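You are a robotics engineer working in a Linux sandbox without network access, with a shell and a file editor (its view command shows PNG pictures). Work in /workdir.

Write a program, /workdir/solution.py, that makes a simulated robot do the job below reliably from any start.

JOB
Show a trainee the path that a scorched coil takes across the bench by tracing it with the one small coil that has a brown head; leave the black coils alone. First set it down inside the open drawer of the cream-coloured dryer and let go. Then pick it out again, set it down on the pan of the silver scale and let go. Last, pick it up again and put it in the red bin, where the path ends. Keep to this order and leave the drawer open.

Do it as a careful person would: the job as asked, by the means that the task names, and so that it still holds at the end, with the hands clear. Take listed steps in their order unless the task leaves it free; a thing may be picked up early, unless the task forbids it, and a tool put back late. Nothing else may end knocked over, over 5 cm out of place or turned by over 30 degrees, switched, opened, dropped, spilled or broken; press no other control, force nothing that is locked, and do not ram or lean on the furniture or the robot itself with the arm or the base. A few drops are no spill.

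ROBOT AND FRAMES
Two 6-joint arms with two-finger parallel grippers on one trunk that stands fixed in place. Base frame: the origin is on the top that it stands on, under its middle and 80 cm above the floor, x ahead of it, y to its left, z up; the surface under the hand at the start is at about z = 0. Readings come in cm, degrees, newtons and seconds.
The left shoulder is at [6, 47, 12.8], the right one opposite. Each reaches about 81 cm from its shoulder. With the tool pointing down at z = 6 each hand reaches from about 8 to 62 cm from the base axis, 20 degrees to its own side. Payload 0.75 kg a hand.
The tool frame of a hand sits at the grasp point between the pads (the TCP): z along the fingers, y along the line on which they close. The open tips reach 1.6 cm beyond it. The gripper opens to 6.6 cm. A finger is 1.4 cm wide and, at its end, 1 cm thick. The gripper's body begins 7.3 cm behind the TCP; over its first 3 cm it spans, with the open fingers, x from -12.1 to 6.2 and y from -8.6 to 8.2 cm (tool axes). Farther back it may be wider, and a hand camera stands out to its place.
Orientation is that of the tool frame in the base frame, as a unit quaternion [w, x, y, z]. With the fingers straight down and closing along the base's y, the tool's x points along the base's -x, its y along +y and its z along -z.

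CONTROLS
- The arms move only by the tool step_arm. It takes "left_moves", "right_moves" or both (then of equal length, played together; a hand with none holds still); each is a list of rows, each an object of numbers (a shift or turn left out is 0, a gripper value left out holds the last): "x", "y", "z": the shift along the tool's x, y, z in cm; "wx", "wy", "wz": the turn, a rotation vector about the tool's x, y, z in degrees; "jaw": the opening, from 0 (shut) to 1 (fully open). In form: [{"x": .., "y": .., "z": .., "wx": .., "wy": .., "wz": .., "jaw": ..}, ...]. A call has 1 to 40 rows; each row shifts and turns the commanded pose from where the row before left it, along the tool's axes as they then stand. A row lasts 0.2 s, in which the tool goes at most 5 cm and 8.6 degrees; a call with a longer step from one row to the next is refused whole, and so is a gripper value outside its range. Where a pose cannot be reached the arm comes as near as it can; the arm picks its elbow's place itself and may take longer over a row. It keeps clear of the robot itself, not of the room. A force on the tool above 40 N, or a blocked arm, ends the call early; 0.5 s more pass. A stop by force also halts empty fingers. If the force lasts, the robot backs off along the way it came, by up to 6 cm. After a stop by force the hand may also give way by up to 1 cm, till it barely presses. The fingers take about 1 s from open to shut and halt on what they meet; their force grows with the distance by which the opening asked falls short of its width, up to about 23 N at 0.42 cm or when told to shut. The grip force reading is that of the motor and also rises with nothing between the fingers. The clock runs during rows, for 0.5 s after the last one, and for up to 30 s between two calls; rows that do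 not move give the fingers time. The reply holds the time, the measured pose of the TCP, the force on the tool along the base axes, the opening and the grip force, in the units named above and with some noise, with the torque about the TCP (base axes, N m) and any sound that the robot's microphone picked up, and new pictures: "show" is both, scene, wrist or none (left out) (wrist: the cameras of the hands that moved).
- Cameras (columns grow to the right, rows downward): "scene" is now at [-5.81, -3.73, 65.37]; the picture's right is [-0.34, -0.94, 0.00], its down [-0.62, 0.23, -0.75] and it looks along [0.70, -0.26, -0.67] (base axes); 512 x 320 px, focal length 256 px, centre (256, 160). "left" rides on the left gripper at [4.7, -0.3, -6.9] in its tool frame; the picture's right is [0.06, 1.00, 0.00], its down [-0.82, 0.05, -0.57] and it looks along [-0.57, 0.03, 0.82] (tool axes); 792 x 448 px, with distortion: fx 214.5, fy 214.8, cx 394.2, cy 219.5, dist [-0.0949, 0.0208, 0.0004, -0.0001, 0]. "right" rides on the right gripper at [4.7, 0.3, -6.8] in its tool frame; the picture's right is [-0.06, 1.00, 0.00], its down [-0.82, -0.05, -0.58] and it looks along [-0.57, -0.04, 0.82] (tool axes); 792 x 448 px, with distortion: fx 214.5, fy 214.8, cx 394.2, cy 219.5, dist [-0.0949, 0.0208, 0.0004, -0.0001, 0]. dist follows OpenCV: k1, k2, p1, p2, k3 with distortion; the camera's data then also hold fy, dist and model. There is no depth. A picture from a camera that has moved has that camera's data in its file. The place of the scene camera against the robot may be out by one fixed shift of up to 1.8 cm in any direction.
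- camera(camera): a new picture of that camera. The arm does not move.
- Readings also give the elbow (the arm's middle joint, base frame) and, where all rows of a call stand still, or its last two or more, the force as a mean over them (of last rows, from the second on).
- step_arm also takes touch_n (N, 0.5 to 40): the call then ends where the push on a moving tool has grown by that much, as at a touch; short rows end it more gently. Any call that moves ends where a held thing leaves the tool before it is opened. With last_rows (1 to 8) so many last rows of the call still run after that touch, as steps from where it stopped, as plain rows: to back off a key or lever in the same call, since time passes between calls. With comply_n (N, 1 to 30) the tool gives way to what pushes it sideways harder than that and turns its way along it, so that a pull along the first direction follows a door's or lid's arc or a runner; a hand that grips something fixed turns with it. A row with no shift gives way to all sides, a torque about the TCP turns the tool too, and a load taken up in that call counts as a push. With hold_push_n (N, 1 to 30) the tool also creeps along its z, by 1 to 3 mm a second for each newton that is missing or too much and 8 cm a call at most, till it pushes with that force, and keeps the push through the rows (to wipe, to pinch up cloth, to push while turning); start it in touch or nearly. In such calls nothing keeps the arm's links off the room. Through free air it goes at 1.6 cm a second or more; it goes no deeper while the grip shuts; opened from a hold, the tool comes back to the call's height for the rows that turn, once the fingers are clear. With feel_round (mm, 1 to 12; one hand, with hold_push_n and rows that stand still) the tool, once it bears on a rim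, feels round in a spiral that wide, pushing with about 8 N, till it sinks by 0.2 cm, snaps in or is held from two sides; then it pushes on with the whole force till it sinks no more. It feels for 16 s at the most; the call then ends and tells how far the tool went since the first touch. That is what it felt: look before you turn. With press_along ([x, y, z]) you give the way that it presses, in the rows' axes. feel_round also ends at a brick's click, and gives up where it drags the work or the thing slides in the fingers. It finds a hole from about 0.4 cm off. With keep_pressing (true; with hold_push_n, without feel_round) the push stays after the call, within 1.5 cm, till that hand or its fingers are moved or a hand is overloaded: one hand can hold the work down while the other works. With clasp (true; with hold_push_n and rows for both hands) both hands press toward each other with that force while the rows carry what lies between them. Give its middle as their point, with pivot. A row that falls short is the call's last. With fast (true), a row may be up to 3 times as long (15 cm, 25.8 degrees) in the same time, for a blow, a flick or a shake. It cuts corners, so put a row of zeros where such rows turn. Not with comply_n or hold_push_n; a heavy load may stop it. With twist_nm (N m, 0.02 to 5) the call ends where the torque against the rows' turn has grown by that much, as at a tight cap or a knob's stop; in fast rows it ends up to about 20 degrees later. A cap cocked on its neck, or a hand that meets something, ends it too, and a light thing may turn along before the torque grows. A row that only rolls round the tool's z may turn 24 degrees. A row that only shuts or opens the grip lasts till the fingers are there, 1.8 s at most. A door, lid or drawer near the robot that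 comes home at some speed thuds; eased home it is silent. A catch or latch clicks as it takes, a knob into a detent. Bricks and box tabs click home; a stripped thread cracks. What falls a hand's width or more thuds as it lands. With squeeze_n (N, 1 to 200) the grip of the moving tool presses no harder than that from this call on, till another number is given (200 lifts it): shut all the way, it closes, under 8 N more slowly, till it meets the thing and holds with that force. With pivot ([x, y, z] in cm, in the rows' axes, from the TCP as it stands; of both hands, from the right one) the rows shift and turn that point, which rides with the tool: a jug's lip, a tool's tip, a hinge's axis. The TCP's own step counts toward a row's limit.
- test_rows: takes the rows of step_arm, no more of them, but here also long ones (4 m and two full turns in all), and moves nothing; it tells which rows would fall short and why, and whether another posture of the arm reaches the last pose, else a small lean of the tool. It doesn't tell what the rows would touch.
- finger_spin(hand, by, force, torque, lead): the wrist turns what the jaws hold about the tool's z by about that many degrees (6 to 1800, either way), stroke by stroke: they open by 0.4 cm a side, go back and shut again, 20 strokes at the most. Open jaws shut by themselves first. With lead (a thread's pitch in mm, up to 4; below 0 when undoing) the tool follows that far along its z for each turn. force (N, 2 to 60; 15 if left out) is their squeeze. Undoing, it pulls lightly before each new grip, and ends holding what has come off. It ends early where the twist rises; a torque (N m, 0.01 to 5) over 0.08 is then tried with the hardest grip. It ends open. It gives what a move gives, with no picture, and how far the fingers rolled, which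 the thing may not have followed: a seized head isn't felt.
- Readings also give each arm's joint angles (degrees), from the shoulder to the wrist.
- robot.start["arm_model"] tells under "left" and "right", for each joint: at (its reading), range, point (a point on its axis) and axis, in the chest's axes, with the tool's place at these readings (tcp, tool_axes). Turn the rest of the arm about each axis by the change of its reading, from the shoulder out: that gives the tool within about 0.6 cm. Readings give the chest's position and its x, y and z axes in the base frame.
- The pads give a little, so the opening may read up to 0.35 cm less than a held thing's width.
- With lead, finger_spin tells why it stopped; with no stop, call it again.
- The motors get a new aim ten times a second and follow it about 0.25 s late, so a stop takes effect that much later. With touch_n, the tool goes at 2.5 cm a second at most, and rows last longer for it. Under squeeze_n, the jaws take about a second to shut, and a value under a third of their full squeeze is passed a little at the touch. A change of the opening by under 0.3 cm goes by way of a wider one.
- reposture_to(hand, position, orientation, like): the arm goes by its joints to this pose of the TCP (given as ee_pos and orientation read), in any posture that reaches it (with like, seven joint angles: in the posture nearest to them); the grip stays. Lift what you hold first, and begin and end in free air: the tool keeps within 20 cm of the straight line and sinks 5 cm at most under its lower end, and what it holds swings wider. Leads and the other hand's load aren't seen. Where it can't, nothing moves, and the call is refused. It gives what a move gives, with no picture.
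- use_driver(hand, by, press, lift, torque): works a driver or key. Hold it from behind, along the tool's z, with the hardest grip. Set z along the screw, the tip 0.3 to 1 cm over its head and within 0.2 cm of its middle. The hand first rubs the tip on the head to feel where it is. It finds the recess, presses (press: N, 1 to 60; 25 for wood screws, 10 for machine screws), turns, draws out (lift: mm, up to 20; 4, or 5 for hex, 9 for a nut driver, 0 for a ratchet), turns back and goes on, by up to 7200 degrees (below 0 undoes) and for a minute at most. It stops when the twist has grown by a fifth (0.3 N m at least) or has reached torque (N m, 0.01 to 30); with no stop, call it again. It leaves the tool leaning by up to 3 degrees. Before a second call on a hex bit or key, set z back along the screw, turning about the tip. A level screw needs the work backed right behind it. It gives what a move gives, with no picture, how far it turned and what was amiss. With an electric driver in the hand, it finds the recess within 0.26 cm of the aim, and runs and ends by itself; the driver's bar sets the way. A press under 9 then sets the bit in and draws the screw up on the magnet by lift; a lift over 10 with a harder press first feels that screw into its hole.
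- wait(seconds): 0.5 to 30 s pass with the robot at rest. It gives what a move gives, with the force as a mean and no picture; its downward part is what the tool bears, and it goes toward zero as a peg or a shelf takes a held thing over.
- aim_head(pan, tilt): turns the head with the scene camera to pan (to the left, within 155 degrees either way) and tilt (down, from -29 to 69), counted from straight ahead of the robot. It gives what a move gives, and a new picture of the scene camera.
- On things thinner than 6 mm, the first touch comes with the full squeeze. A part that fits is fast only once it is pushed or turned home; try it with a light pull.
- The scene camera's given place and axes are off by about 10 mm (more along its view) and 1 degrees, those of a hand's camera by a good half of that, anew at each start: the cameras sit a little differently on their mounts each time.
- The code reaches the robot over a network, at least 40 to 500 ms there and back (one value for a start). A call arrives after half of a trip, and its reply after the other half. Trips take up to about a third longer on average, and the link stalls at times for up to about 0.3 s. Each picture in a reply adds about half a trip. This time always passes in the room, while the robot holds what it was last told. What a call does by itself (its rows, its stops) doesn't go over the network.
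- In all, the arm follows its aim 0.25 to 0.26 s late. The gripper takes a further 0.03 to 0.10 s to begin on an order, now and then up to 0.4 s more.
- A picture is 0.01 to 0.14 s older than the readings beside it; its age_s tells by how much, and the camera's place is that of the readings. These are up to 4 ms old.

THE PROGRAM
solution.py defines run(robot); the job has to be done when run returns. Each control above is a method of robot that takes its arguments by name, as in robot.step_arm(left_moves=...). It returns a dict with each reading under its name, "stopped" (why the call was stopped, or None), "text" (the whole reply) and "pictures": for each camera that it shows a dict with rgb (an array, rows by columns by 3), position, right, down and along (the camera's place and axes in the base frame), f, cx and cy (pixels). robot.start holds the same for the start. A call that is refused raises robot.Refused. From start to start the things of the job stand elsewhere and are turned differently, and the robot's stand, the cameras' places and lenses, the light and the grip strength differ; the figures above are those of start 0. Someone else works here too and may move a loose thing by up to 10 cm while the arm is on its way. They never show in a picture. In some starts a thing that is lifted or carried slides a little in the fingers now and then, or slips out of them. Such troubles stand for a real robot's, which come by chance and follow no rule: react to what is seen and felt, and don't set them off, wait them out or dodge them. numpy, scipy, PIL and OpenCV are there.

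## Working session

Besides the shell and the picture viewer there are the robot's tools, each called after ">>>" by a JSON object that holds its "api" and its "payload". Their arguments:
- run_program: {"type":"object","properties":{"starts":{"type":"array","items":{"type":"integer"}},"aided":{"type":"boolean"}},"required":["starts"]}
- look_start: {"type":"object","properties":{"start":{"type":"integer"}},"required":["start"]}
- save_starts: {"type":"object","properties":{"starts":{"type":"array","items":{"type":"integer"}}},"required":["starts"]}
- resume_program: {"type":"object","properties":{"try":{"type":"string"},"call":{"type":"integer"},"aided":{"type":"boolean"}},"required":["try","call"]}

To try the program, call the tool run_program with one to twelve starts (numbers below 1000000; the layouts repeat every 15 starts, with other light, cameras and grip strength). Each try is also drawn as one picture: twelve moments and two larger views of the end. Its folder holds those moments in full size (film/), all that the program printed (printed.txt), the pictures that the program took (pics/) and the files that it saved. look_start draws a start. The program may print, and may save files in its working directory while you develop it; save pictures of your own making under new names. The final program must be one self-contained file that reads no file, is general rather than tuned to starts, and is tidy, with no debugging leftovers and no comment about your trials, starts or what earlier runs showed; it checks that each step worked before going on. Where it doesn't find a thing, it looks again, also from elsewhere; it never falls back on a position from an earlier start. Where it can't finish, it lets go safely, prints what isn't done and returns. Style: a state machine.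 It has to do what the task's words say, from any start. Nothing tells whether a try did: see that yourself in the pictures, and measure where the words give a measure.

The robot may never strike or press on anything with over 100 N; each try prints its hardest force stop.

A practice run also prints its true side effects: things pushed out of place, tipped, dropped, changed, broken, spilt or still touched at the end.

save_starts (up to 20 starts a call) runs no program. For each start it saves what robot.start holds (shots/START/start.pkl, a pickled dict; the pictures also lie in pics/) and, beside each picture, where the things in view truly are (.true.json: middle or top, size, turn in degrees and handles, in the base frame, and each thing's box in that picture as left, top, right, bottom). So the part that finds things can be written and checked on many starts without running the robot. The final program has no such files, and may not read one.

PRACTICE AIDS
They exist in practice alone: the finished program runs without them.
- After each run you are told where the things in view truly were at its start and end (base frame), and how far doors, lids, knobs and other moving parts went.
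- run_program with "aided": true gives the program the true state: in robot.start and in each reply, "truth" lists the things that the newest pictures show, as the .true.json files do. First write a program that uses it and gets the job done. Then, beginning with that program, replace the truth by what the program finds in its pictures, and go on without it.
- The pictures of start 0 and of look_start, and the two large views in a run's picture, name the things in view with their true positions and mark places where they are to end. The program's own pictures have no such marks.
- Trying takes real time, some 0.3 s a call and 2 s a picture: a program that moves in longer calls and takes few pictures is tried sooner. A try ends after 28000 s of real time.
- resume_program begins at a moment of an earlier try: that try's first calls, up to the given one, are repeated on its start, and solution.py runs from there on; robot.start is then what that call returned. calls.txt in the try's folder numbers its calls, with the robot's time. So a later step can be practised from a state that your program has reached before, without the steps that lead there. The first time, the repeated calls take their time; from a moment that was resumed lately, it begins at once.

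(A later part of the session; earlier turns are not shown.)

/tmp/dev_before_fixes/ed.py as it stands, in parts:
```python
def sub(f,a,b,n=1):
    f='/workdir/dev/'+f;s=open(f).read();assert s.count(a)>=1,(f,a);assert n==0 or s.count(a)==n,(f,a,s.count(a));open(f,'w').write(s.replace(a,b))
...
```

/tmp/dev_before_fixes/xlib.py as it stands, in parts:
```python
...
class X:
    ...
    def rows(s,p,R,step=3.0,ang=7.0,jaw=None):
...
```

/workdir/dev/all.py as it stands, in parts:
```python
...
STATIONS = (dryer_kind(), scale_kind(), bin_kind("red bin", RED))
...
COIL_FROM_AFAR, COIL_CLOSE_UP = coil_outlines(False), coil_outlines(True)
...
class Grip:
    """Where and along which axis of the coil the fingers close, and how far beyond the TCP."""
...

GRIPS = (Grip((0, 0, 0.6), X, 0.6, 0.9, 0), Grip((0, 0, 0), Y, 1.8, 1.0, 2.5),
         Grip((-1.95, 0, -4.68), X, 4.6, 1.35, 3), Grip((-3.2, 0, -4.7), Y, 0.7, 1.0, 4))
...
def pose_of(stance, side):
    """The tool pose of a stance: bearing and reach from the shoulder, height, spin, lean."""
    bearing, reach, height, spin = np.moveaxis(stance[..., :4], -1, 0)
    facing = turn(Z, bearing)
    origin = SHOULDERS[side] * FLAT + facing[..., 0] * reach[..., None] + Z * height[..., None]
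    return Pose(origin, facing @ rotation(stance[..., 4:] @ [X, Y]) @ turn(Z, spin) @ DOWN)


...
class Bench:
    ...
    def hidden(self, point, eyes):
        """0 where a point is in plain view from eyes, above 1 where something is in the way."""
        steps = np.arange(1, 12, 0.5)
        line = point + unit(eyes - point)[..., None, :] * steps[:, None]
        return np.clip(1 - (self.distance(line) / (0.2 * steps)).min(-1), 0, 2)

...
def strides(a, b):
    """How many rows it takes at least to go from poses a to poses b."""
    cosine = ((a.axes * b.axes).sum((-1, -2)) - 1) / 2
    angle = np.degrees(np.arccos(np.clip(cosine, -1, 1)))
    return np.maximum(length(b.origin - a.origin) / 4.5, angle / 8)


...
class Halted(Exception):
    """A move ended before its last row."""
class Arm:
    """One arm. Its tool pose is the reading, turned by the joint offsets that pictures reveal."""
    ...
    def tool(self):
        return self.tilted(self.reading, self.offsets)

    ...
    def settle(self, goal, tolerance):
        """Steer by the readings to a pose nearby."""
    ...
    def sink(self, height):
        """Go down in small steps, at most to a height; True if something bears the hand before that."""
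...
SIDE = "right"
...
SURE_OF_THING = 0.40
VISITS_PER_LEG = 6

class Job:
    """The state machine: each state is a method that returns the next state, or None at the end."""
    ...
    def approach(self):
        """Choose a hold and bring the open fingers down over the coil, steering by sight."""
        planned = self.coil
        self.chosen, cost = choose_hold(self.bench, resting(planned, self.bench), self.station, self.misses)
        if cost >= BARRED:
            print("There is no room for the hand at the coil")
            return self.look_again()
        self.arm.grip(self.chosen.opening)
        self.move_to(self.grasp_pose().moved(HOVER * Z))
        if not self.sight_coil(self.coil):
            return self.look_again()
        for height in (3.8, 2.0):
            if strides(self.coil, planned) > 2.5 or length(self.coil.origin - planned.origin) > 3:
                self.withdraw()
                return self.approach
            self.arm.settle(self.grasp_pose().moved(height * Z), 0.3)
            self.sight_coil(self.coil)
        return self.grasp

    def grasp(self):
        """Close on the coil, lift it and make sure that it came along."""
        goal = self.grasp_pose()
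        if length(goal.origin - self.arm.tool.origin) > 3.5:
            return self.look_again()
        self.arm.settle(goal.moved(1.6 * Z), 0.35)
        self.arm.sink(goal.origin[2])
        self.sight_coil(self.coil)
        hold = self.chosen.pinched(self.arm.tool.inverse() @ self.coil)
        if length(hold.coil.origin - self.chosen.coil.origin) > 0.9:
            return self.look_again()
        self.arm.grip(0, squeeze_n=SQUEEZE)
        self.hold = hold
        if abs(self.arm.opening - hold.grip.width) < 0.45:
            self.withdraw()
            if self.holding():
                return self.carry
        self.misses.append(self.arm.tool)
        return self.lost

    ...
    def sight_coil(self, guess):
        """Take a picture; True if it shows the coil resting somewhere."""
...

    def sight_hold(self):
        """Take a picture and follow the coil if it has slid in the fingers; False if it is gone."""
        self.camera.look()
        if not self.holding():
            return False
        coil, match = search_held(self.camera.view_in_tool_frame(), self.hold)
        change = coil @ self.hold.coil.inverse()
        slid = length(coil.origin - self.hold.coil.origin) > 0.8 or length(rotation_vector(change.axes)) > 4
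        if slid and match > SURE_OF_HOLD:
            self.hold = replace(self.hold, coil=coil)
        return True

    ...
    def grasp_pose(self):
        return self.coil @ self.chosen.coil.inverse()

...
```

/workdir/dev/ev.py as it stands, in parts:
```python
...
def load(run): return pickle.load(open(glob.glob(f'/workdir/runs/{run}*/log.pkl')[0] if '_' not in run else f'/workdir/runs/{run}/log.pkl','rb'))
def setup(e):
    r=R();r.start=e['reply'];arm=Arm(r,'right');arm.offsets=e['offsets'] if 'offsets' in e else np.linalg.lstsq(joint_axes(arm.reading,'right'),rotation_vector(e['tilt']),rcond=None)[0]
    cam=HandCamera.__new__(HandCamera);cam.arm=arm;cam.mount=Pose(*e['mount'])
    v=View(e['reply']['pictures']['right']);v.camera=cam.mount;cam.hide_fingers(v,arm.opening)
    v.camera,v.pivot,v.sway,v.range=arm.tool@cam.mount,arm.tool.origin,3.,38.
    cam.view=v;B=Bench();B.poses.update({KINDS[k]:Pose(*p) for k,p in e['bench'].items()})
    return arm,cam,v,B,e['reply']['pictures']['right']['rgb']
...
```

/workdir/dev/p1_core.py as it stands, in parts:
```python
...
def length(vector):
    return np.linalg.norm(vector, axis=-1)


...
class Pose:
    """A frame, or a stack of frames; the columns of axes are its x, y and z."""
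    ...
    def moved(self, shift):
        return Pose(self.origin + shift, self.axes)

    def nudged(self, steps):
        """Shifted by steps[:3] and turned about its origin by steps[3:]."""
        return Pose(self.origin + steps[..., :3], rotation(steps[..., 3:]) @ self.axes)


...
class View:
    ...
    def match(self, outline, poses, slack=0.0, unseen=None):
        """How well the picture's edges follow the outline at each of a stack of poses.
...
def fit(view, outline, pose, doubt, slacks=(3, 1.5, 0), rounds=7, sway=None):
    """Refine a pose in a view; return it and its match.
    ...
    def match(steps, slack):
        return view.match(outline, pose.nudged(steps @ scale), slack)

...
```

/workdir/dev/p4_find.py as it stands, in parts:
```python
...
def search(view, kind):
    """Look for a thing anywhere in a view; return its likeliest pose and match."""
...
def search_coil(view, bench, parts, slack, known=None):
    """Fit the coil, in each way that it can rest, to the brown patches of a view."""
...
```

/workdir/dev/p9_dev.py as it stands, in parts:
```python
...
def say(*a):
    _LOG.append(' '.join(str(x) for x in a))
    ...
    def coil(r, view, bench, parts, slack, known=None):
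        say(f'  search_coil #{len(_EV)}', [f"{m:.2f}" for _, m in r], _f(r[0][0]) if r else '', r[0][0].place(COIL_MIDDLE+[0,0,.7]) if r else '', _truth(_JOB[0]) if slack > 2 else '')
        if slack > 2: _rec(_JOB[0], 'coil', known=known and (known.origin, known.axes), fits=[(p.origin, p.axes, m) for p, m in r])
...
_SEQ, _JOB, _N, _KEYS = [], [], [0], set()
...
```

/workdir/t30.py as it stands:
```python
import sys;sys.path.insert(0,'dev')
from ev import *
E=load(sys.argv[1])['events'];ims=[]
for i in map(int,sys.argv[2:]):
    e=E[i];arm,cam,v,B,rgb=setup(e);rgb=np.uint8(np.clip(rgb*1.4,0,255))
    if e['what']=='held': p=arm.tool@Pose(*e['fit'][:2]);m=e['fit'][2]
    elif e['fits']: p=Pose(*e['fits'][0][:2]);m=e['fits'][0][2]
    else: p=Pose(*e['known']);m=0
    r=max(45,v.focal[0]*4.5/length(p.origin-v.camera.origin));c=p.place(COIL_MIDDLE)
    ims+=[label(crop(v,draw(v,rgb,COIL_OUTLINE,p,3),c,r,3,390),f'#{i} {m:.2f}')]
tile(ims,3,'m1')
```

View /workdir/runs/012_start114/film.png

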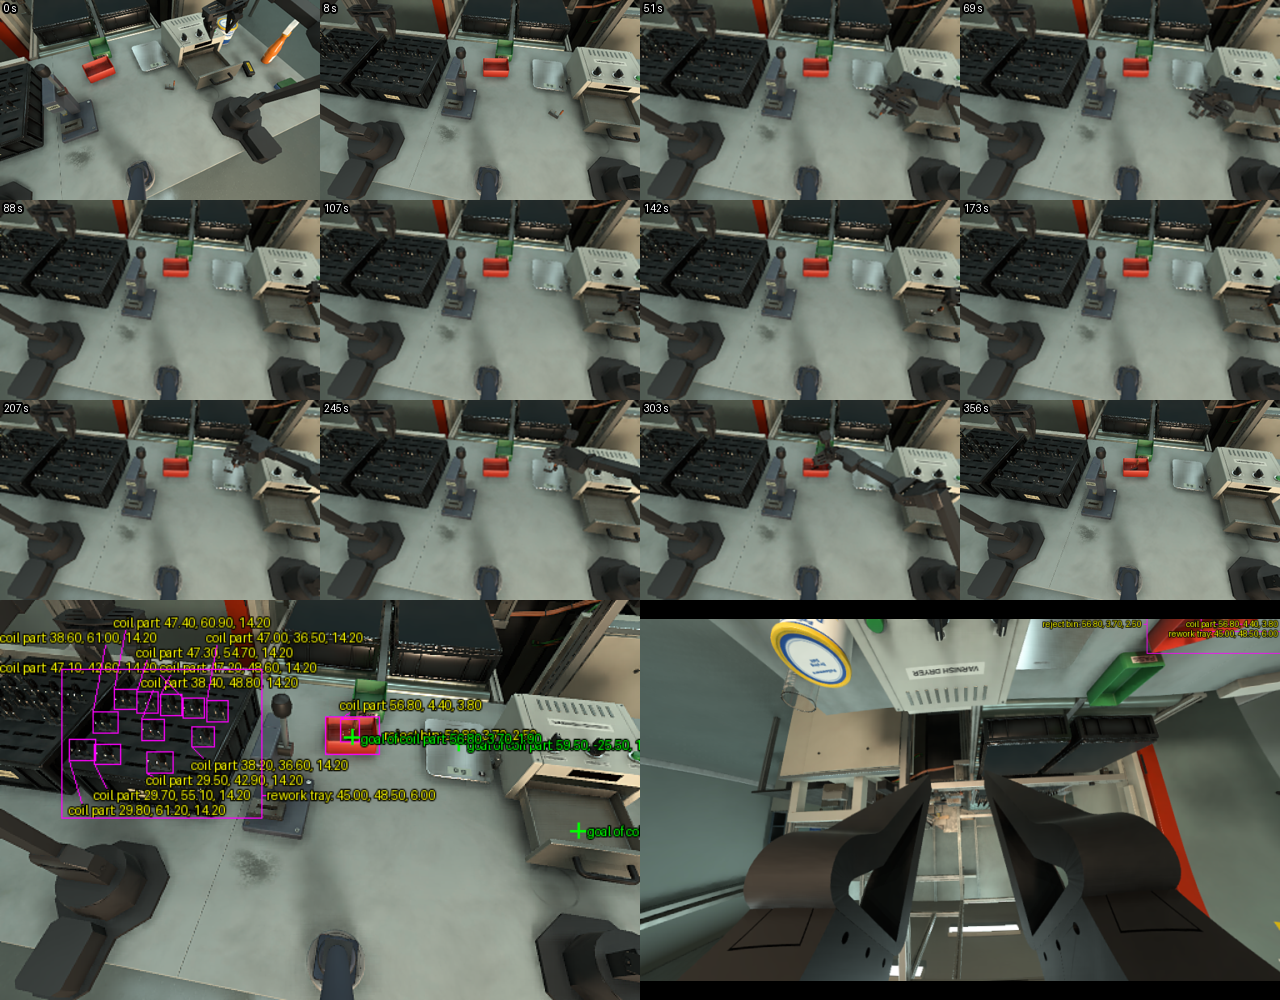

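```bash
cd /workdir; for f in runs/012_*/trace.txt; do echo $f; grep '  held' $f | python -c "
import sys,re,numpy as np
o=[]
for l in sys.stdin:
    m=re.search(r'#\d+ (\S+) \[(.*?)\] was \[(.*?)\] turn \[(.*?)\]',l);a,b,t=[np.array(m[i].split(),float) for i in (2,3,4)]
    o.append(f'{m[1]} z{b[2]:.1f}>{a[2]:.1f} d{np.linalg.norm(a-b):.1f} t{np.linalg.norm(t):.0f}')
print('  ',' | '.join(o))"; grep 'search_coil' $f | python -c "
import sys,re,numpy as np
o=[]
for l in sys.stdin:
    m=re.search(r\"\['(.*?)'.*?\] \[(.*?)\]\",l)
    o.append(m[1] if m else '--')
print('  ',' '.join(o))"; done; grep -h 'step n' runs/012_*/trace.txt | grep "\[(" | cut -c1-330 | head
```

```text
runs/012_start105/trace.txt
   0.37 z1.4>1.3 d0.1 t0 | 0.33 z1.4>1.5 d0.1 t1 | 0.54 z1.6>1.4 d0.2 t1 | 0.54 z1.6>1.4 d0.2 t1 | 0.51 z1.5>1.2 d0.3 t4 | 0.51 z1.5>1.3 d0.3 t3
   0.61 0.63 0.53 0.54 0.54 0.56 0.56 0.58 0.59 0.60 0.60 0.57 0.58 0.56 0.60 0.60 0.61 0.56
runs/012_start106/trace.txt
   0.26 z1.2>0.9 d0.4 t4 | 0.34 z1.2>0.8 d0.4 t1 | 0.48 z1.5>1.7 d0.4 t1 | 0.52 z1.5>1.6 d0.2 t1 | 0.44 z1.3>1.3 d0.2 t2 | 0.48 z1.3>1.4 d0.3 t2
   0.62 0.64 0.63 0.57 0.58 0.61 0.63 0.60 0.57 0.62 0.63 0.64 0.57 0.61 0.63 0.63 0.62 0.58
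runs/012_start107/trace.txt
   0.39 z1.2>0.8 d0.5 t2 | 0.39 z1.2>0.7 d0.5 t1 | 0.54 z1.5>1.4 d0.1 t0 | 0.52 z1.5>1.5 d0.0 t0 | 0.50 z1.5>1.2 d0.3 t0 | 0.44 z1.5>1.5 d0.2 t2
   0.58 0.57 0.52 0.60 0.58 0.55 0.58 0.52 0.60 0.61 0.62 0.67 0.57 0.63 0.61 0.60 0.56 0.57
runs/012_start108/trace.txt
   0.33 z1.4>1.1 d0.3 t1 | 0.37 z1.4>1.3 d0.1 t1 | 0.58 z1.5>1.4 d0.1 t1 | 0.60 z1.5>1.3 d0.2 t0 | 0.47 z1.5>1.3 d0.2 t3 | 0.48 z1.5>1.4 d0.1 t2
   0.63 0.67 0.57 0.56 0.57 0.56 0.59 0.58 0.61 0.61 0.62 0.58 0.65 0.62 0.65 0.63 0.62 0.65
runs/012_start109/trace.txt
   0.36 z1.6>1.5 d0.1 t1 | 0.24 z1.6>2.4 d0.9 t14 | 0.54 z1.3>1.3 d0.0 t1 | 0.55 z1.3>1.2 d0.1 t1 | 0.50 z1.3>1.4 d0.2 t2 | 0.40 z1.3>1.0 d0.3 t3
   0.45 0.48 0.54 0.56 0.60 0.60 0.61 0.60 0.59 0.61 0.66 0.65 0.58 0.60 0.59 0.56 0.50 0.63
runs/012_start110/trace.txt
   0.38 z1.3>1.1 d0.2 t1 | 0.39 z1.3>1.2 d0.1 t2 | 0.55 z1.6>1.6 d0.1 t1 | 0.57 z1.6>1.6 d0.1 t0 | 0.51 z0.9>1.0 d0.2 t2 | 0.50 z0.9>1.1 d0.3 t2
   0.59 0.66 0.51 0.53 0.53 0.54 0.55 0.57 0.56 0.60 0.63 0.64 0.56 0.54 0.57 0.55 0.58 0.57
runs/012_start111/trace.txt
   0.42 z1.5>1.9 d0.4 t1 | 0.42 z1.5>1.8 d0.3 t1 | 0.58 z1.5>2.7 d1.2 t1 | 0.61 z2.7>2.6 d0.1 t0 | 0.51 z1.5>1.7 d0.2 t1 | 0.43 z1.5>1.6 d0.1 t1
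   0.67 0.69 0.58 0.60 0.62 0.63 0.64 0.62 0.58 0.57 0.59 0.59 0.59 0.60 0.62 0.62 0.62 0.56
runs/012_start112/trace.txt
   0.45 z1.4>1.4 d0.2 t3 | 0.38 z1.4>1.5 d0.2 t3 | 0.54 z1.6>1.4 d0.2 t0 | 0.57 z1.6>1.4 d0.2 t1 | 0.47 z1.5>1.5 d0.1 t1 | 0.46 z1.5>1.3 d0.2 t0
   0.61 0.65 0.60 0.55 0.59 0.63 0.66 0.58 0.58 0.60 0.62 0.63 0.57 0.57 0.56 0.57 0.57 0.55
runs/012_start113/trace.txt
   0.41 z1.7>2.2 d0.6 t3 | 0.40 z1.7>2.2 d0.6 t3 | 0.48 z1.3>1.2 d0.1 t1 | 0.56 z1.3>1.2 d0.1 t0 | 0.54 z0.8>0.8 d0.0 t1 | 0.47 z0.8>0.8 d0.0 t1
   0.66 0.64 0.53 0.53 0.55 0.52 0.56 0.58 0.59 0.57 0.55 0.60 0.58 0.55 0.59 0.55 0.59 0.59
runs/012_start114/trace.txt
   0.35 z1.3>1.4 d0.1 t1 | 0.38 z1.3>1.2 d0.1 t2 | 0.58 z1.4>1.1 d0.3 t2 | 0.60 z1.4>1.2 d0.2 t1 | 0.55 z1.3>1.4 d0.1 t1 | 0.45 z1.3>1.4 d0.2 t1
   0.59 0.62 0.50 0.51 0.52 0.53 0.56 0.60 0.59 0.61 0.62 0.58 0.57 0.63 0.62 0.62 0.59 0.50
runs/012_start115/trace.txt
   0.51 z1.3>1.3 d0.0 t1 | 0.38 z1.3>1.4 d0.1 t1 | 0.56 z1.4>1.4 d0.1 t1 | 0.56 z1.4>1.4 d0.1 t1 | 0.51 z1.5>1.6 d0.2 t3 | 0.48 z1.5>1.4 d0.1 t2
   0.64 0.57 0.59 0.60 0.59 0.61 0.61 0.66 0.66 0.70 0.70 0.70 0.61 0.62 0.62 0.61 0.56 0.64
runs/012_start117/trace.txt
   0.42 z1.9>2.0 d0.1 t1 | 0.41 z1.9>1.9 d0.1 t1 | 0.56 z1.4>1.2 d0.2 t2 | 0.55 z1.4>1.4 d0.0 t1 | 0.50 z1.4>1.1 d0.3 t1 | 0.41 z1.4>1.4 d0.0 t3
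   0.62 0.70 0.56 0.54 0.56 0.58 0.62 0.59 0.57 0.60 0.63 0.61 0.59 0.61 0.62 0.63 0.59 0.56
```

```bash
cd /workdir && sed -n '/== grasp leg 1/,/== find_coil leg 1/p' runs/012_start111/trace.txt | cut -c1-200; python t30.py 012_start111 5 7 14 15 17 25
```

```text
== grasp leg 1 t 152.9 call 54 stance [ -7.9  29.   12.2  -7.5  -3.  -19. ] op 3.77 
      step n=4 t 156.9 at [34.77, -50.97, 12.01] err [0.12, 0.13, 0.39] rot [ 0.4 -0.4 -0.2] F [-0.9, 1.1, 6.5] op 3.77  
      step n=4 t 158.4 at [34.78, -50.99, 11.76] err [0.13, 0.11, 0.34] rot [ 0.5 -0.3 -0.2] F [0.3, 1.5, 7.3] op 3.77  
      step n=4 t 160.0 at [34.82, -50.99, 11.58] err [0.17, 0.11, 0.36] rot [ 0.5 -0.3 -0.2] F [-0.4, 1.3, 7.3] op 3.77  
      step n=4 t 161.6 at [34.75, -51.0, 11.41] err [0.1, 0.1, 0.39] rot [ 0.5 -0.3 -0.2] F [-1.5, 1.1, 7.0] op 3.77  
      step n=4 t 163.2 at [34.81, -51.03, 11.17] err [0.16, 0.07, 0.35] rot [ 0.5 -0.3 -0.2] F [-0.6, -0.9, 7.0] op 3.77  
      step n=4 t 164.7 at [34.73, -51.02, 10.92] err [0.08, 0.08, 0.3] rot [ 0.5 -0.2 -0.2] F [0.5, -0.3, 6.4] op 3.77  
      step n=4 t 166.3 at [34.73, -51.03, 10.79] err [0.08, 0.07, 0.37] rot [ 0.5 -0.3 -0.2] F [0.4, 1.9, 6.4] op 3.77  
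      step n=4 t 167.8 at [34.8, -51.02, 10.64] err [0.15, 0.08, 0.42] rot [ 0.5 -0.3 -0.2] F [-1.3, 1.1, 6.5] op 3.77  
      step n=4 t 169.4 at [34.79, -51.01, 10.37] err [0.14, 0.09, 0.35] rot [ 0.5 -0.3 -0.2] F [0.4, 1.1, 6.7] op 3.77  
      step n=1 t 170.3 at [34.78, -51.01, 10.35] err [0.13, 0.09, 0.33] rot [ 0.5 -0.3 -0.2] F [-0.1, 0.7, 5.4] op 3.77  
  search_coil #14 ['0.59', '0.36'] [ 34.9 -51.1   8.8] yaw -106 tilt 1 [ 35.5 -49.3   6.8] 
      step n=2 t 175.8 at [34.84, -51.06, 10.28] err [0.19, 0.04, 0.26] rot [ 0.3 -0.5 -0.2] F [2.8, -0.3, 7.1] op 0.57  
      step n=11 t 178.7 at [34.6, -51.03, 15.13] err [-0.05, 0.07, -0.89] rot [ 0.4  1.5 -0.2] F [2.7, -0.3, -8.8] op 0.57  
== carry leg 1 t 178.7 call 66 stance [ -8.   28.9  15.1  -7.3  -3.  -17.3] op 0.57 
  vantage [ 26.9  45.8  22.5 -26.7  -8.5 -16.8]
      step n=4 t 180.6 at [35.66, -51.21, 21.91] err [-0.05, -0.02, -0.56] rot [ 0.3  0.4 -0. ] F [-3.0, 1.2, -7.4] op 0.57  
      step n=10 t 183.4 at [32.75, -33.56, 22.38] err [-0.02, -0.11, -0.09] rot [-0.1  0.   0. ] F [-0.9, -1.8, -3.3] op 0.57  
      step n=8 t 185.8 at [46.64, -26.31, 22.45] err [-0.21, 0.01, -0.02] rot [-0.1  0.1  0. ] F [-12.0, -7.0, -6.7] op 0.57  
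      step n=1 t 186.8 at [46.67, -26.31, 22.46] err [-0.18, 0.01, -0.01] rot [-0.1  0.1  0. ] F [-11.8, -5.9, -5.9] op 0.57  
  held #15 0.58 [ 0.6 -0.   2.7] was [ 0.3 -0.   1.5] turn [ 0.2 -0.6 -0. ] now [ 47.  -26.4  19.7] yaw -90 tilt 1 old [ 46.8 -26.3  20.9] yaw -90 tilt 0 
  locate #16 scale 0.60 sup 0.60 [ 56.9 -25.4   0.2] yaw -0 tilt 1 lean [ 0.5  0.1 -0. ] was [ 54.9 -26.3  -0.3] yaw 0 tilt 0 offsets [-0.7  0.7  0.3  0.8  0.7]
== set_down leg 1 t 186.8 call 70 stance [ 27.   45.6  22.5 -26.7  -8.4 -16.8] op 0.57 
      step n=7 t 191.1 at [56.9, -27.27, 16.0] err [-0.22, -0.01, -0.07] rot [-0.2  0.5 -0.3] F [-14.0, -5.0, -1.6] op 0.57  
      step n=1 t 192.1 at [56.96, -27.24, 16.03] err [-0.16, 0.02, -0.04] rot [-0.2  0.4 -0.1] F [-11.0, -4.5, -0.1] op 0.57  
  held #17 0.61 [ 0.6 -0.   2.6] was [ 0.6 -0.   2.7] turn [-0.2  0.1 -0.1] now [ 57.2 -27.2  13.3] yaw -75 tilt 0 old [ 57.2 -27.2  13.3] yaw -75 tilt 0 
  locate #18 scale 0.39 sup 0.50 [ 56.7 -25.3   0.5] yaw 1 tilt 0 lean [ 0.3  0.1 -0. ] was [ 56.9 -25.3   0.2] yaw -0 tilt 0 offsets [-0.5  0.7  0.4  0.7  0.8]
      step n=4 t 195.4 at [57.15, -27.15, 14.21] err [0.09, 0.04, 0.36] rot [-0.2  0.  -0.2] F [2.3, 1.8, 6.6] op 0.57  
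      step n=1 t 196.4 at [56.93, -27.09, 13.51] err [0.11, 0.12, 0.05] rot [0.1 0.2 0. ] F [4.7, 2.4, 4.8] op 0.57  
      step n=3 t 197.9 at [56.85, -27.2, 12.11] err [0.06, 0.09, 0.25] rot [0.3 0.1 0.2] F [-2.6, -1.4, 2.5] op 0.57  
      step n=4 t 199.5 at [56.86, -27.22, 11.93] err [0.07, 0.07, 0.27] rot [0.3 0.2 0.1] F [1.4, 0.7, 4.9] op 0.57  
      step n=4 t 201.1 at [56.88, -27.2, 11.7] err [0.09, 0.09, 0.24] rot [0.3 0.2 0.1] F [3.1, 0.5, 5.9] op 0.57  
      step n=4 t 202.7 at [56.87, -27.23, 11.46] err [0.08, 0.06, 0.2] rot [0.3 0.2 0.1] F [3.1, 1.7, 5.5] op 0.57  
      step n=4 t 204.3 at [56.85, -27.26, 11.32] err [0.06, 0.03, 0.26] rot [0.3 0.2 0.1] F [-2.0, -0.4, 3.3] op 0.57  
      step n=4 t 205.9 at [56.83, -27.25, 11.1] err [0.04, 0.04, 0.24] rot [ 0.3  0.2 -0. ] F [2.9, 1.1, 5.6] op 0.57  
      step n=4 t 207.4 at [56.89, -27.21, 10.96] err [0.1, 0.08, 0.3] rot [0.3 0.1 0. ] F [1.7, 0.8, 5.5] op 0.57  
      step n=4 t 209.0 at [56.85, -27.23, 10.79] err [0.06, 0.06, 0.33] rot [0.3 0.1 0. ] F [2.7, 0.3, 5.7] op 0.57  
      step n=4 t 210.6 at [56.88, -27.23, 10.47] err [0.09, 0.06, 0.21] rot [0.3 0.2 0.1] F [3.2, 1.8, 4.8] op 0.57  
      step n=4 t 212.2 at [56.91, -27.22, 10.34] err [0.12, 0.07, 0.28] rot [0.3 0.1 0. ] F [2.2, 2.0, 4.4] op 0.57  
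      step n=4 t 213.8 at [56.89, -27.25, 10.12] err [0.1, 0.04, 0.26] rot [0.3 0.2 0.1] F [2.2, 1.1, 4.9] op 0.57  
      step n=4 t 215.3 at [56.94, -27.25, 10.1] err [0.15, 0.04, 0.44] rot [ 0.3 -0.   0.1] F [1.1, -0.4, 6.4] op 0.57  
      step n=4 t 216.9 at [56.99, -27.22, 10.08] err [0.2, 0.07, 0.62] rot [ 0.4 -0.3  0.1] F [1.7, 0.1, 8.3] op 0.57  
      step n=4 t 218.5 at [57.15, -27.19, 10.05] err [0.36, 0.1, 0.79] rot [ 0.5 -0.8  0.1] F [8.1, 3.5, 12.0] op 0.57  
      step n=1 t 219.4 at [57.08, -27.21, 10.04] err [0.29, 0.08, 0.25] rot [ 0.3 -0.6  0.1] F [-0.4, -0.2, 5.1] op 0.57  
      step n=2 t 221.2 at [57.05, -27.18, 10.05] err [0.26, 0.11, 0.26] rot [ 0.5 -0.6  0.1] F [5.9, 2.7, 2.8] op 3.19  
      step n=11 t 224.2 at [56.78, -27.36, 13.49] err [-0.01, -0.07, -2.3] rot [-0.7  2.4 -0.1] F [0.7, 1.0, -7.7] op 3.19  
== find_coil leg 1 t 224.2 call 91 stance [ 21.1  54.4  13.5  -5.5  -1.5 -15.8] op 3.19 
```

View /workdir/pics/m1.png

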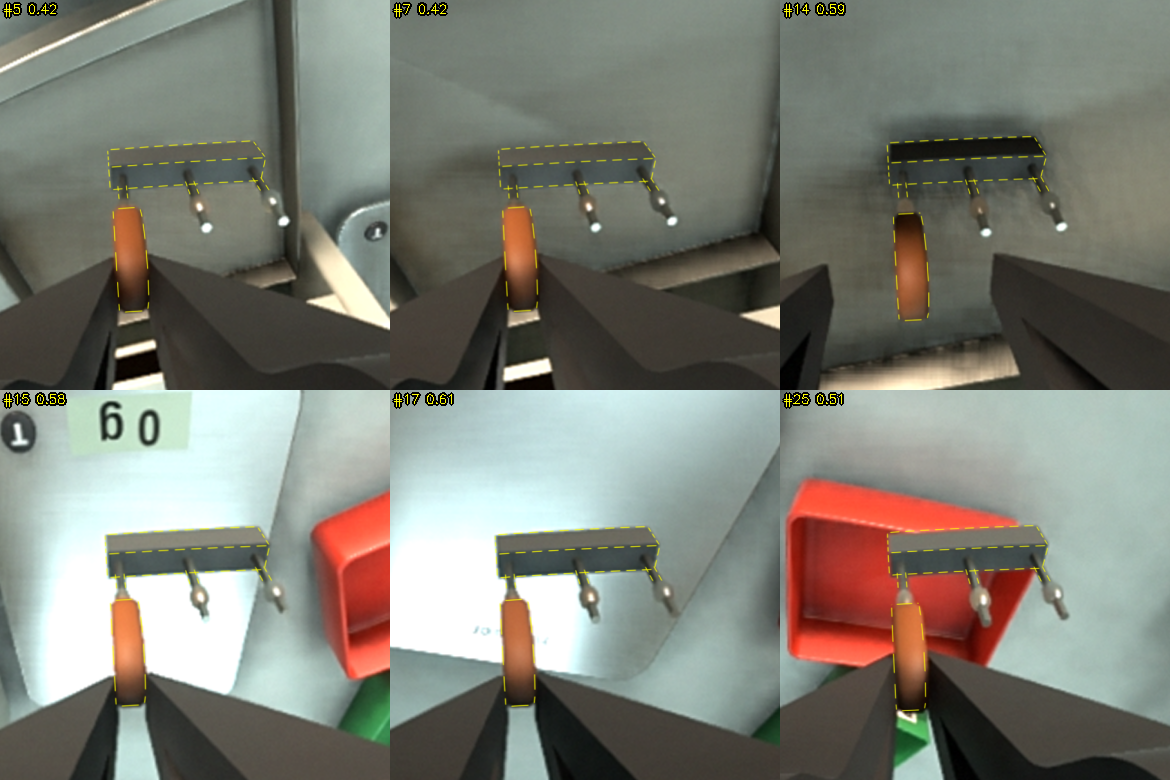

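```bash
cd /workdir && cat > t36.py <<'E'
import re,glob,sys,numpy as np
for f in sorted(glob.glob(f'runs/{sys.argv[1]}_*/trace.txt')):
    o=[];st=None
    for l in open(f):
        m=re.match(r'== (\w+) leg (\d)',l)
        if m:
            st=m[1]
            if st=='approach': o.append('|')
        m=re.match(r"  search_coil #\d+ \[.*?\] \[(.*?)\]",l)
        if m and st in('approach','grasp'): o.append(f"{float(m[1].split()[2]):.1f}")
        m=re.search(r'held #\d+ (\S+) \[(.*?)\] was \[(.*?)\]',l)
        if m and st=='carry': o.append(f"[{m[3].split()[2]}>{m[2].split()[2]}]")
    print(f[9:-10],' '.join(o))
E
python t36.py 012; sed -n '/== approach leg 2/,/== carry leg 2/p' runs/012_start113/trace.txt | cut -c1-170
```

```text
start105 | 5.6 5.5 5.5 5.4 [1.4>1.3] | 8.2 8.2 8.4 8.2 [1.6>1.4] | 6.9 6.9 7.1 7.1 [1.5>1.2]
start106 | 5.2 5.4 5.3 5.5 [1.2>0.9] | 8.1 8.6 8.5 8.5 [1.5>1.7] | 7.0 6.9 6.8 7.0 [1.3>1.3]
start107 | 4.9 4.7 4.6 4.9 [1.2>0.8] | 8.3 8.4 8.3 8.2 [1.5>1.4] | 7.3 7.4 7.5 7.4 [1.5>1.2]
start108 | 5.7 5.7 5.5 5.6 [1.4>1.1] | 8.6 8.6 8.5 8.5 [1.5>1.4] | 7.2 7.2 7.2 7.1 [1.5>1.3]
start109 | 5.3 5.3 5.3 5.2 [1.6>1.5] | 8.2 8.5 8.5 8.5 [1.3>1.3] | 7.4 7.5 7.4 7.5 [1.3>1.4]
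start110 | 5.3 5.5 5.6 5.6 [1.3>1.1] | 8.3 8.3 8.4 8.2 [1.6>1.6] | 7.0 6.6 6.6 6.9 [0.9>1.]
start111 | 5.4 5.7 5.6 5.6 [1.5>1.9] | 8.8 8.8 8.9 8.8 [1.5>2.7] | 7.5 7.4 7.6 7.4 [1.5>1.7]
start112 | 5.3 5.7 5.6 5.6 [1.4>1.4] | 8.7 8.6 8.8 8.7 [1.6>1.4] | 7.4 7.4 7.5 7.5 [1.5>1.5]
start113 | 5.6 5.9 5.8 5.6 [1.7>2.2] | 8.7 8.5 8.4 8.5 [1.3>1.2] | 7.2 7.3 7.0 7.3 [0.8>0.8]
start114 | 5.4 5.0 5.0 5.0 [1.3>1.4] | 8.4 8.4 8.5 8.6 [1.4>1.1] | 6.7 6.8 6.7 6.8 [1.3>1.4]
start115 | 5.5 5.4 5.4 5.4 [1.3>1.3] | 8.4 8.5 8.6 8.5 [1.4>1.4] | 7.2 7.3 7.3 7.2 [1.5>1.6]
start117 | 5.2 5.2 5.2 5.2 [1.9>2.] | 8.3 8.4 8.4 8.5 [1.4>1.2] | 7.2 7.2 7.3 7.3 [1.4>1.1]
== approach leg 2 t 197.6 call 87 stance [ 34.7  35.3  18.8  -3.7  -2.6 -19.7] op 3.17 
  hold 0.6 3.8 cost 0.0 [ 36.5  39.6   8.5  -5.   -2.6 -29.9] -> 0.6 tilt 0 [ 74.5  55.1   7.  -25.3 -12.8 -27.1]
      step n=2 t 204.2 at [35.03, -26.96, 18.99] err [0.05, 0.08, -0.78] rot [-1.4  1.1  0. ] F [-1.6, 0.2, -8.4] op 3.76  
      step n=3 t 205.8 at [38.15, -23.69, 15.46] err [0.36, -0.22, 0.74] rot [-0.2 -0.4 -0.3] F [1.3, 0.5, 7.6] op 3.76  
      step n=1 t 206.6 at [38.16, -23.63, 15.29] err [0.37, -0.16, 0.57] rot [-0.1 -0.3 -0.1] F [-0.6, -1.0, 5.8] op 3.76  
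  search_coil #21 ['0.55'] [ 38.  -23.2   7.2] yaw 121 tilt 1 [ 39.  -24.8   5.2] 
      step n=6 t 210.2 at [37.63, -23.29, 12.55] err [0.38, -0.02, 0.72] rot [-0.1 -0.5 -0.2] F [2.0, -0.7, 6.2] op 3.76  
      step n=1 t 211.0 at [37.62, -23.29, 12.5] err [0.37, -0.02, 0.67] rot [-0.1 -0.5 -0.2] F [1.7, 0.4, 6.5] op 3.76  
  search_coil #22 ['0.59'] [ 37.9 -23.2   7.3] yaw 121 tilt 1 [ 38.9 -24.8   5.2] 
      step n=4 t 214.1 at [37.57, -23.35, 10.66] err [0.4, 0.07, 0.67] rot [-0.1 -0.6 -0.3] F [1.4, 0.8, 7.9] op 3.76  
      step n=1 t 214.9 at [37.56, -23.36, 10.62] err [0.39, 0.06, 0.63] rot [-0.1 -0.6 -0.3] F [0.6, 0.5, 6.7] op 3.76  
  search_coil #23 ['0.55', '0.43'] [ 38.1 -23.    7. ] yaw 122 tilt 1 [ 39.1 -24.6   5. ] 
== grasp leg 2 t 214.9 call 94 stance [ 36.8  39.4  10.6  -6.8  -2.8 -30.5] op 3.76 
      step n=3 t 217.8 at [37.37, -23.39, 9.51] err [0.03, -0.07, 0.13] rot [-0.5 -0.1 -0. ] F [-10.1, -7.0, -0.1] op 3.76  
      step n=2 t 218.8 at [37.74, -23.23, 9.97] err [0.04, -0.04, 0.09] rot [-0.6 -0.3 -0.1] F [-11.0, -8.1, -1.3] op 3.76  
      step n=4 t 220.2 at [37.82, -23.24, 9.84] err [0.12, -0.05, 0.16] rot [-0.7 -0.1 -0. ] F [-7.8, -5.6, 2.2] op 3.76  
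      step n=4 t 221.6 at [37.91, -23.19, 9.85] err [0.21, -0.0, 0.37] rot [-0.4 -0.3 -0. ] F [-3.7, -1.9, 4.0] op 3.76  
      step n=4 t 223.0 at [37.96, -23.17, 9.8] err [0.26, 0.02, 0.52] rot [-0.2 -0.5 -0. ] F [1.1, 1.8, 6.5] op 3.76  
      step n=4 t 224.4 at [37.9, -23.15, 9.61] err [0.2, 0.04, 0.53] rot [-0.1 -0.4  0. ] F [0.7, 2.5, 5.5] op 3.76  
      step n=4 t 225.8 at [37.93, -23.14, 9.45] err [0.23, 0.05, 0.57] rot [-0.1 -0.4  0. ] F [-0.3, 0.3, 6.2] op 3.76  
      step n=4 t 227.2 at [37.98, -23.13, 9.23] err [0.28, 0.06, 0.55] rot [-0.2 -0.5  0.1] F [0.3, 0.8, 6.9] op 3.76  
      step n=4 t 228.6 at [38.02, -23.07, 8.99] err [0.32, 0.12, 0.51] rot [-0.2 -0.5  0.2] F [0.1, -0.4, 6.6] op 3.76  
      step n=4 t 230.0 at [38.12, -23.04, 8.84] err [0.42, 0.15, 0.56] rot [-0.2 -0.6  0.1] F [1.3, 2.9, 7.2] op 3.76  
      step n=4 t 231.4 at [38.11, -23.1, 8.62] err [0.41, 0.09, 0.54] rot [-0.2 -0.6 -0. ] F [1.4, 1.3, 6.2] op 3.76  
      step n=4 t 232.8 at [38.13, -23.06, 8.43] err [0.43, 0.13, 0.55] rot [-0.2 -0.5  0.1] F [0.9, 0.3, 6.8] op 3.76  
      step n=1 t 233.6 at [38.11, -23.07, 8.41] err [0.41, 0.12, 0.53] rot [-0.2 -0.5  0.1] F [0.0, 0.8, 5.7] op 3.76  
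  search_coil #24 ['0.59', '0.38'] [ 37.8 -23.1   7.3] yaw 122 tilt 1 [ 38.8 -24.8   5.3] 
      step n=2 t 238.2 at [38.12, -23.08, 8.3] err [0.42, 0.11, 0.42] rot [ 0.1 -0.6  0.1] F [-0.7, 0.3, 5.1] op 0.6  
      step n=11 t 241.0 at [37.77, -23.25, 12.65] err [0.07, -0.06, -1.23] rot [-1.6  1.3 -0. ] F [0.1, 1.1, -10.5] op 0.6  
== carry leg 2 t 241.0 call 109 stance [ 36.8  39.7  12.7  -4.3  -0.9 -27.4] op 0.6 
```

```bash
cd /workdir && cat > t37.py <<'E'
import sys;sys.path.insert(0,'dev')
from ev import *
np.set_printoptions(precision=2)
for run,idx in (('012_start113',(21,22,23,24)),('012_start110',(21,22,23,24)),('012_start107',(1,2,3,4))):
  E=load(run)['events']
  for i in idx:
    e=E[i];arm,cam,v,B,rgb=setup(e);o=[];o2=[]
    for k in range(4):
        p,m=search_coil(v,B,COIL_CLOSE_UP,4.5,Pose(*e['known']))[0];o.append([*p.origin,m])
        p,m=fit(v,np.vstack(COIL_CLOSE_UP),p,(0.3,0.3,0.3,1,1,2),(1.5,0),10,sway=1);o2.append([*p.origin,m])
    print(run,i,np.mean(o,0),np.std(o,0),'|',np.mean(o2,0),np.std(o2,0))
E
python t37.py
```

```text
012_start113 21 [ 37.96 -23.19   7.29   0.55] [0.02 0.01 0.04 0.  ] | [ 37.92 -23.21   7.38   0.55] [0.03 0.02 0.05 0.  ]
012_start113 22 [ 37.92 -23.18   7.28   0.59] [0.   0.   0.01 0.  ] | [ 37.91 -23.19   7.31   0.59] [0. 0. 0. 0.]
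012_start113 23 [ 38.09 -23.01   7.02   0.55] [0. 0. 0. 0.] | [ 38.05 -23.02   7.06   0.56] [0.08 0.04 0.09 0.02]
012_start113 24 [ 37.82 -23.13   7.33   0.59] [0.01 0.01 0.01 0.  ] | [ 37.8  -23.15   7.34   0.59] [0. 0. 0. 0.]
012_start110 21 [ 41.22 -19.55   6.89   0.54] [0.02 0.02 0.06 0.  ] | [ 41.23 -19.54   6.88   0.54] [0.02 0.03 0.07 0.  ]
012_start110 22 [ 41.21 -19.35   6.64   0.57] [0.01 0.   0.01 0.  ] | [ 41.21 -19.35   6.63   0.57] [0.   0.   0.01 0.  ]
012_start110 23 [ 41.06 -19.37   6.73   0.56] [0.03 0.03 0.04 0.  ] | [ 41.04 -19.38   6.75   0.56] [0.02 0.02 0.02 0.  ]
012_start110 24 [ 40.96 -19.38   6.87   0.58] [0. 0. 0. 0.] | [ 40.99 -19.36   6.85   0.58] [0. 0. 0. 0.]
012_start107 1 [ -0.64 -29.67   4.89   0.6 ] [0.01 0.   0.01 0.  ] | [ -0.64 -29.67   4.88   0.6 ] [0.01 0.   0.02 0.  ]
012_start107 2 [ -0.57 -29.69   5.04   0.58] [0.02 0.   0.03 0.  ] | [ -0.57 -29.69   5.06   0.58] [0.01 0.   0.02 0.  ]
012_start107 3 [ -0.59 -29.7    4.68   0.56] [0.02 0.01 0.08 0.  ] | [ -0.58 -29.7    4.67   0.56] [0.03 0.   0.07 0.  ]
012_start107 4 [ -0.4  -29.67   4.85   0.58] [0.05 0.01 0.11 0.  ] | [ -0.37 -29.68   4.92   0.58] [0.02 0.   0.04 0.  ]
```

```bash
cd /workdir && PYTHONPATH=dev python - <<'E'
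from ed import *
sub('p2_things.py','Grip((0, 0, 0.6), X, 0.6, 0.9, 0)','Grip((0, 0, 0.35), X, 0.6, 0.85, 0)')
sub('p6_job.py','''            self.arm.settle(self.grasp_pose().moved(height * Z), 0.3)
            self.sight_coil(self.coil)
''','''            self.arm.settle(self.grasp_pose().moved(height * Z), 0.3)
            self.track_coil()
''')
sub('p6_job.py','''        self.arm.sink(goal.origin[2])
        self.sight_coil(self.coil)
''','''        self.arm.sink(goal.origin[2])
        self.track_coil()
''')
sub('p6_job.py','''    def sight_hold(self):
''','''    def track_coil(self):
        """Weigh in another picture of the coil; from close up it may be hidden."""
        before = self.coil
        if self.sight_coil(before) and length(self.coil.origin - before.origin) < 0.8:
            self.coil = self.coil.moved((before.origin - self.coil.origin) / 2)

    def sight_hold(self):
''')
sub('p6_job.py','VISITS_PER_LEG = 6','VISITS_PER_LEG = 10')
E
cat > dev/hook_faults.py <<'E'
def _hook(job):
    rng = np.random.default_rng(int(job.robot.start['pictures']['scene']['rgb'].sum()) + SALT)
    drops = {leg: rng.uniform(0.05, 0.98) for leg in rng.choice(3, DROPS, replace=False).tolist()}
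    print('HOOK drops', {k: round(v, 2) for k, v in drops.items()})
    def shift(p, yaw):
        a = rng.uniform(0, 6.3); d = rng.uniform(6, 10)
        return p.nudged(np.array([d*np.cos(a), d*np.sin(a), 0, 0, 0, rng.uniform(-yaw, yaw)]))
    sv = Job.survey
    def survey(self):
        first = self.surveys == 0; r = sv(self)
        if first and SHIFT:
            self.leads = [shift(l, 40) for l in self.leads]
            for k in STATIONS[1:]:
                if k in self.bench.poses and rng.random() < 0.7:
                    old = self.bench.poses[k]; self.bench.poses[k] = shift(old, 20)
                    say('HOOK shifted', k.name, self.bench.poses[k].origin - old.origin)
        return r
    Job.survey = survey
    tr, st = Arm.travel, Arm.step; plan = {}
    def travel(self, stances, pace=1.0):
        plan.clear()
        if _SEQ[-1] == 'carry' and job.leg in drops:
            c = pose_of(np.array(stances), SIDE); plan['row'] = int(drops.pop(job.leg) * strides(c[:-1], c[1:]).sum() * 1.57 / pace)
        try: tr(self, stances, pace)
        finally: plan.clear()
    def step(self, rows, **o):
        if 'row' in plan:
            k = plan['row']
            if k < len(rows):
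                plan.clear(); rows = [dict(r) for r in rows[:k+2]]; rows[k]['jaw'] = 0.3
                st(self, rows, **o); st(self, [{'jaw': 0}]); self.command = self.reading
                say('HOOK dropped at', self.tool.origin); raise Halted('hook slip')
            plan['row'] -= len(rows)
        st(self, rows, **o)
    Arm.travel, Arm.step = travel, step
E
cat > mk.sh <<'E'
#!/bin/bash
# ./mk.sh -> dev/all.py only; ./mk.sh dev -> solution with wrapper; ./mk.sh faults 'SALT=..' -> with fault hook; ./mk.sh final -> clean solution
cd /workdir/dev && cat p1_core.py p2_things.py p3_arm.py p4_find.py p5_plan.py p6_job.py > all.py
[ "$1" = dev ] && cat all.py p9_dev.py > ../solution.py
[ "$1" = faults ] && { cat all.py p9_dev.py ${3:-hook_faults.py}; echo "$2"; } > ../solution.py
[ "$1" = final ] && cp all.py ../solution.py
true
E
./mk.sh faults 'SALT, DROPS, SHIFT = 1, 2, True'; python -c "import solution"
```

```text
(no output)
```

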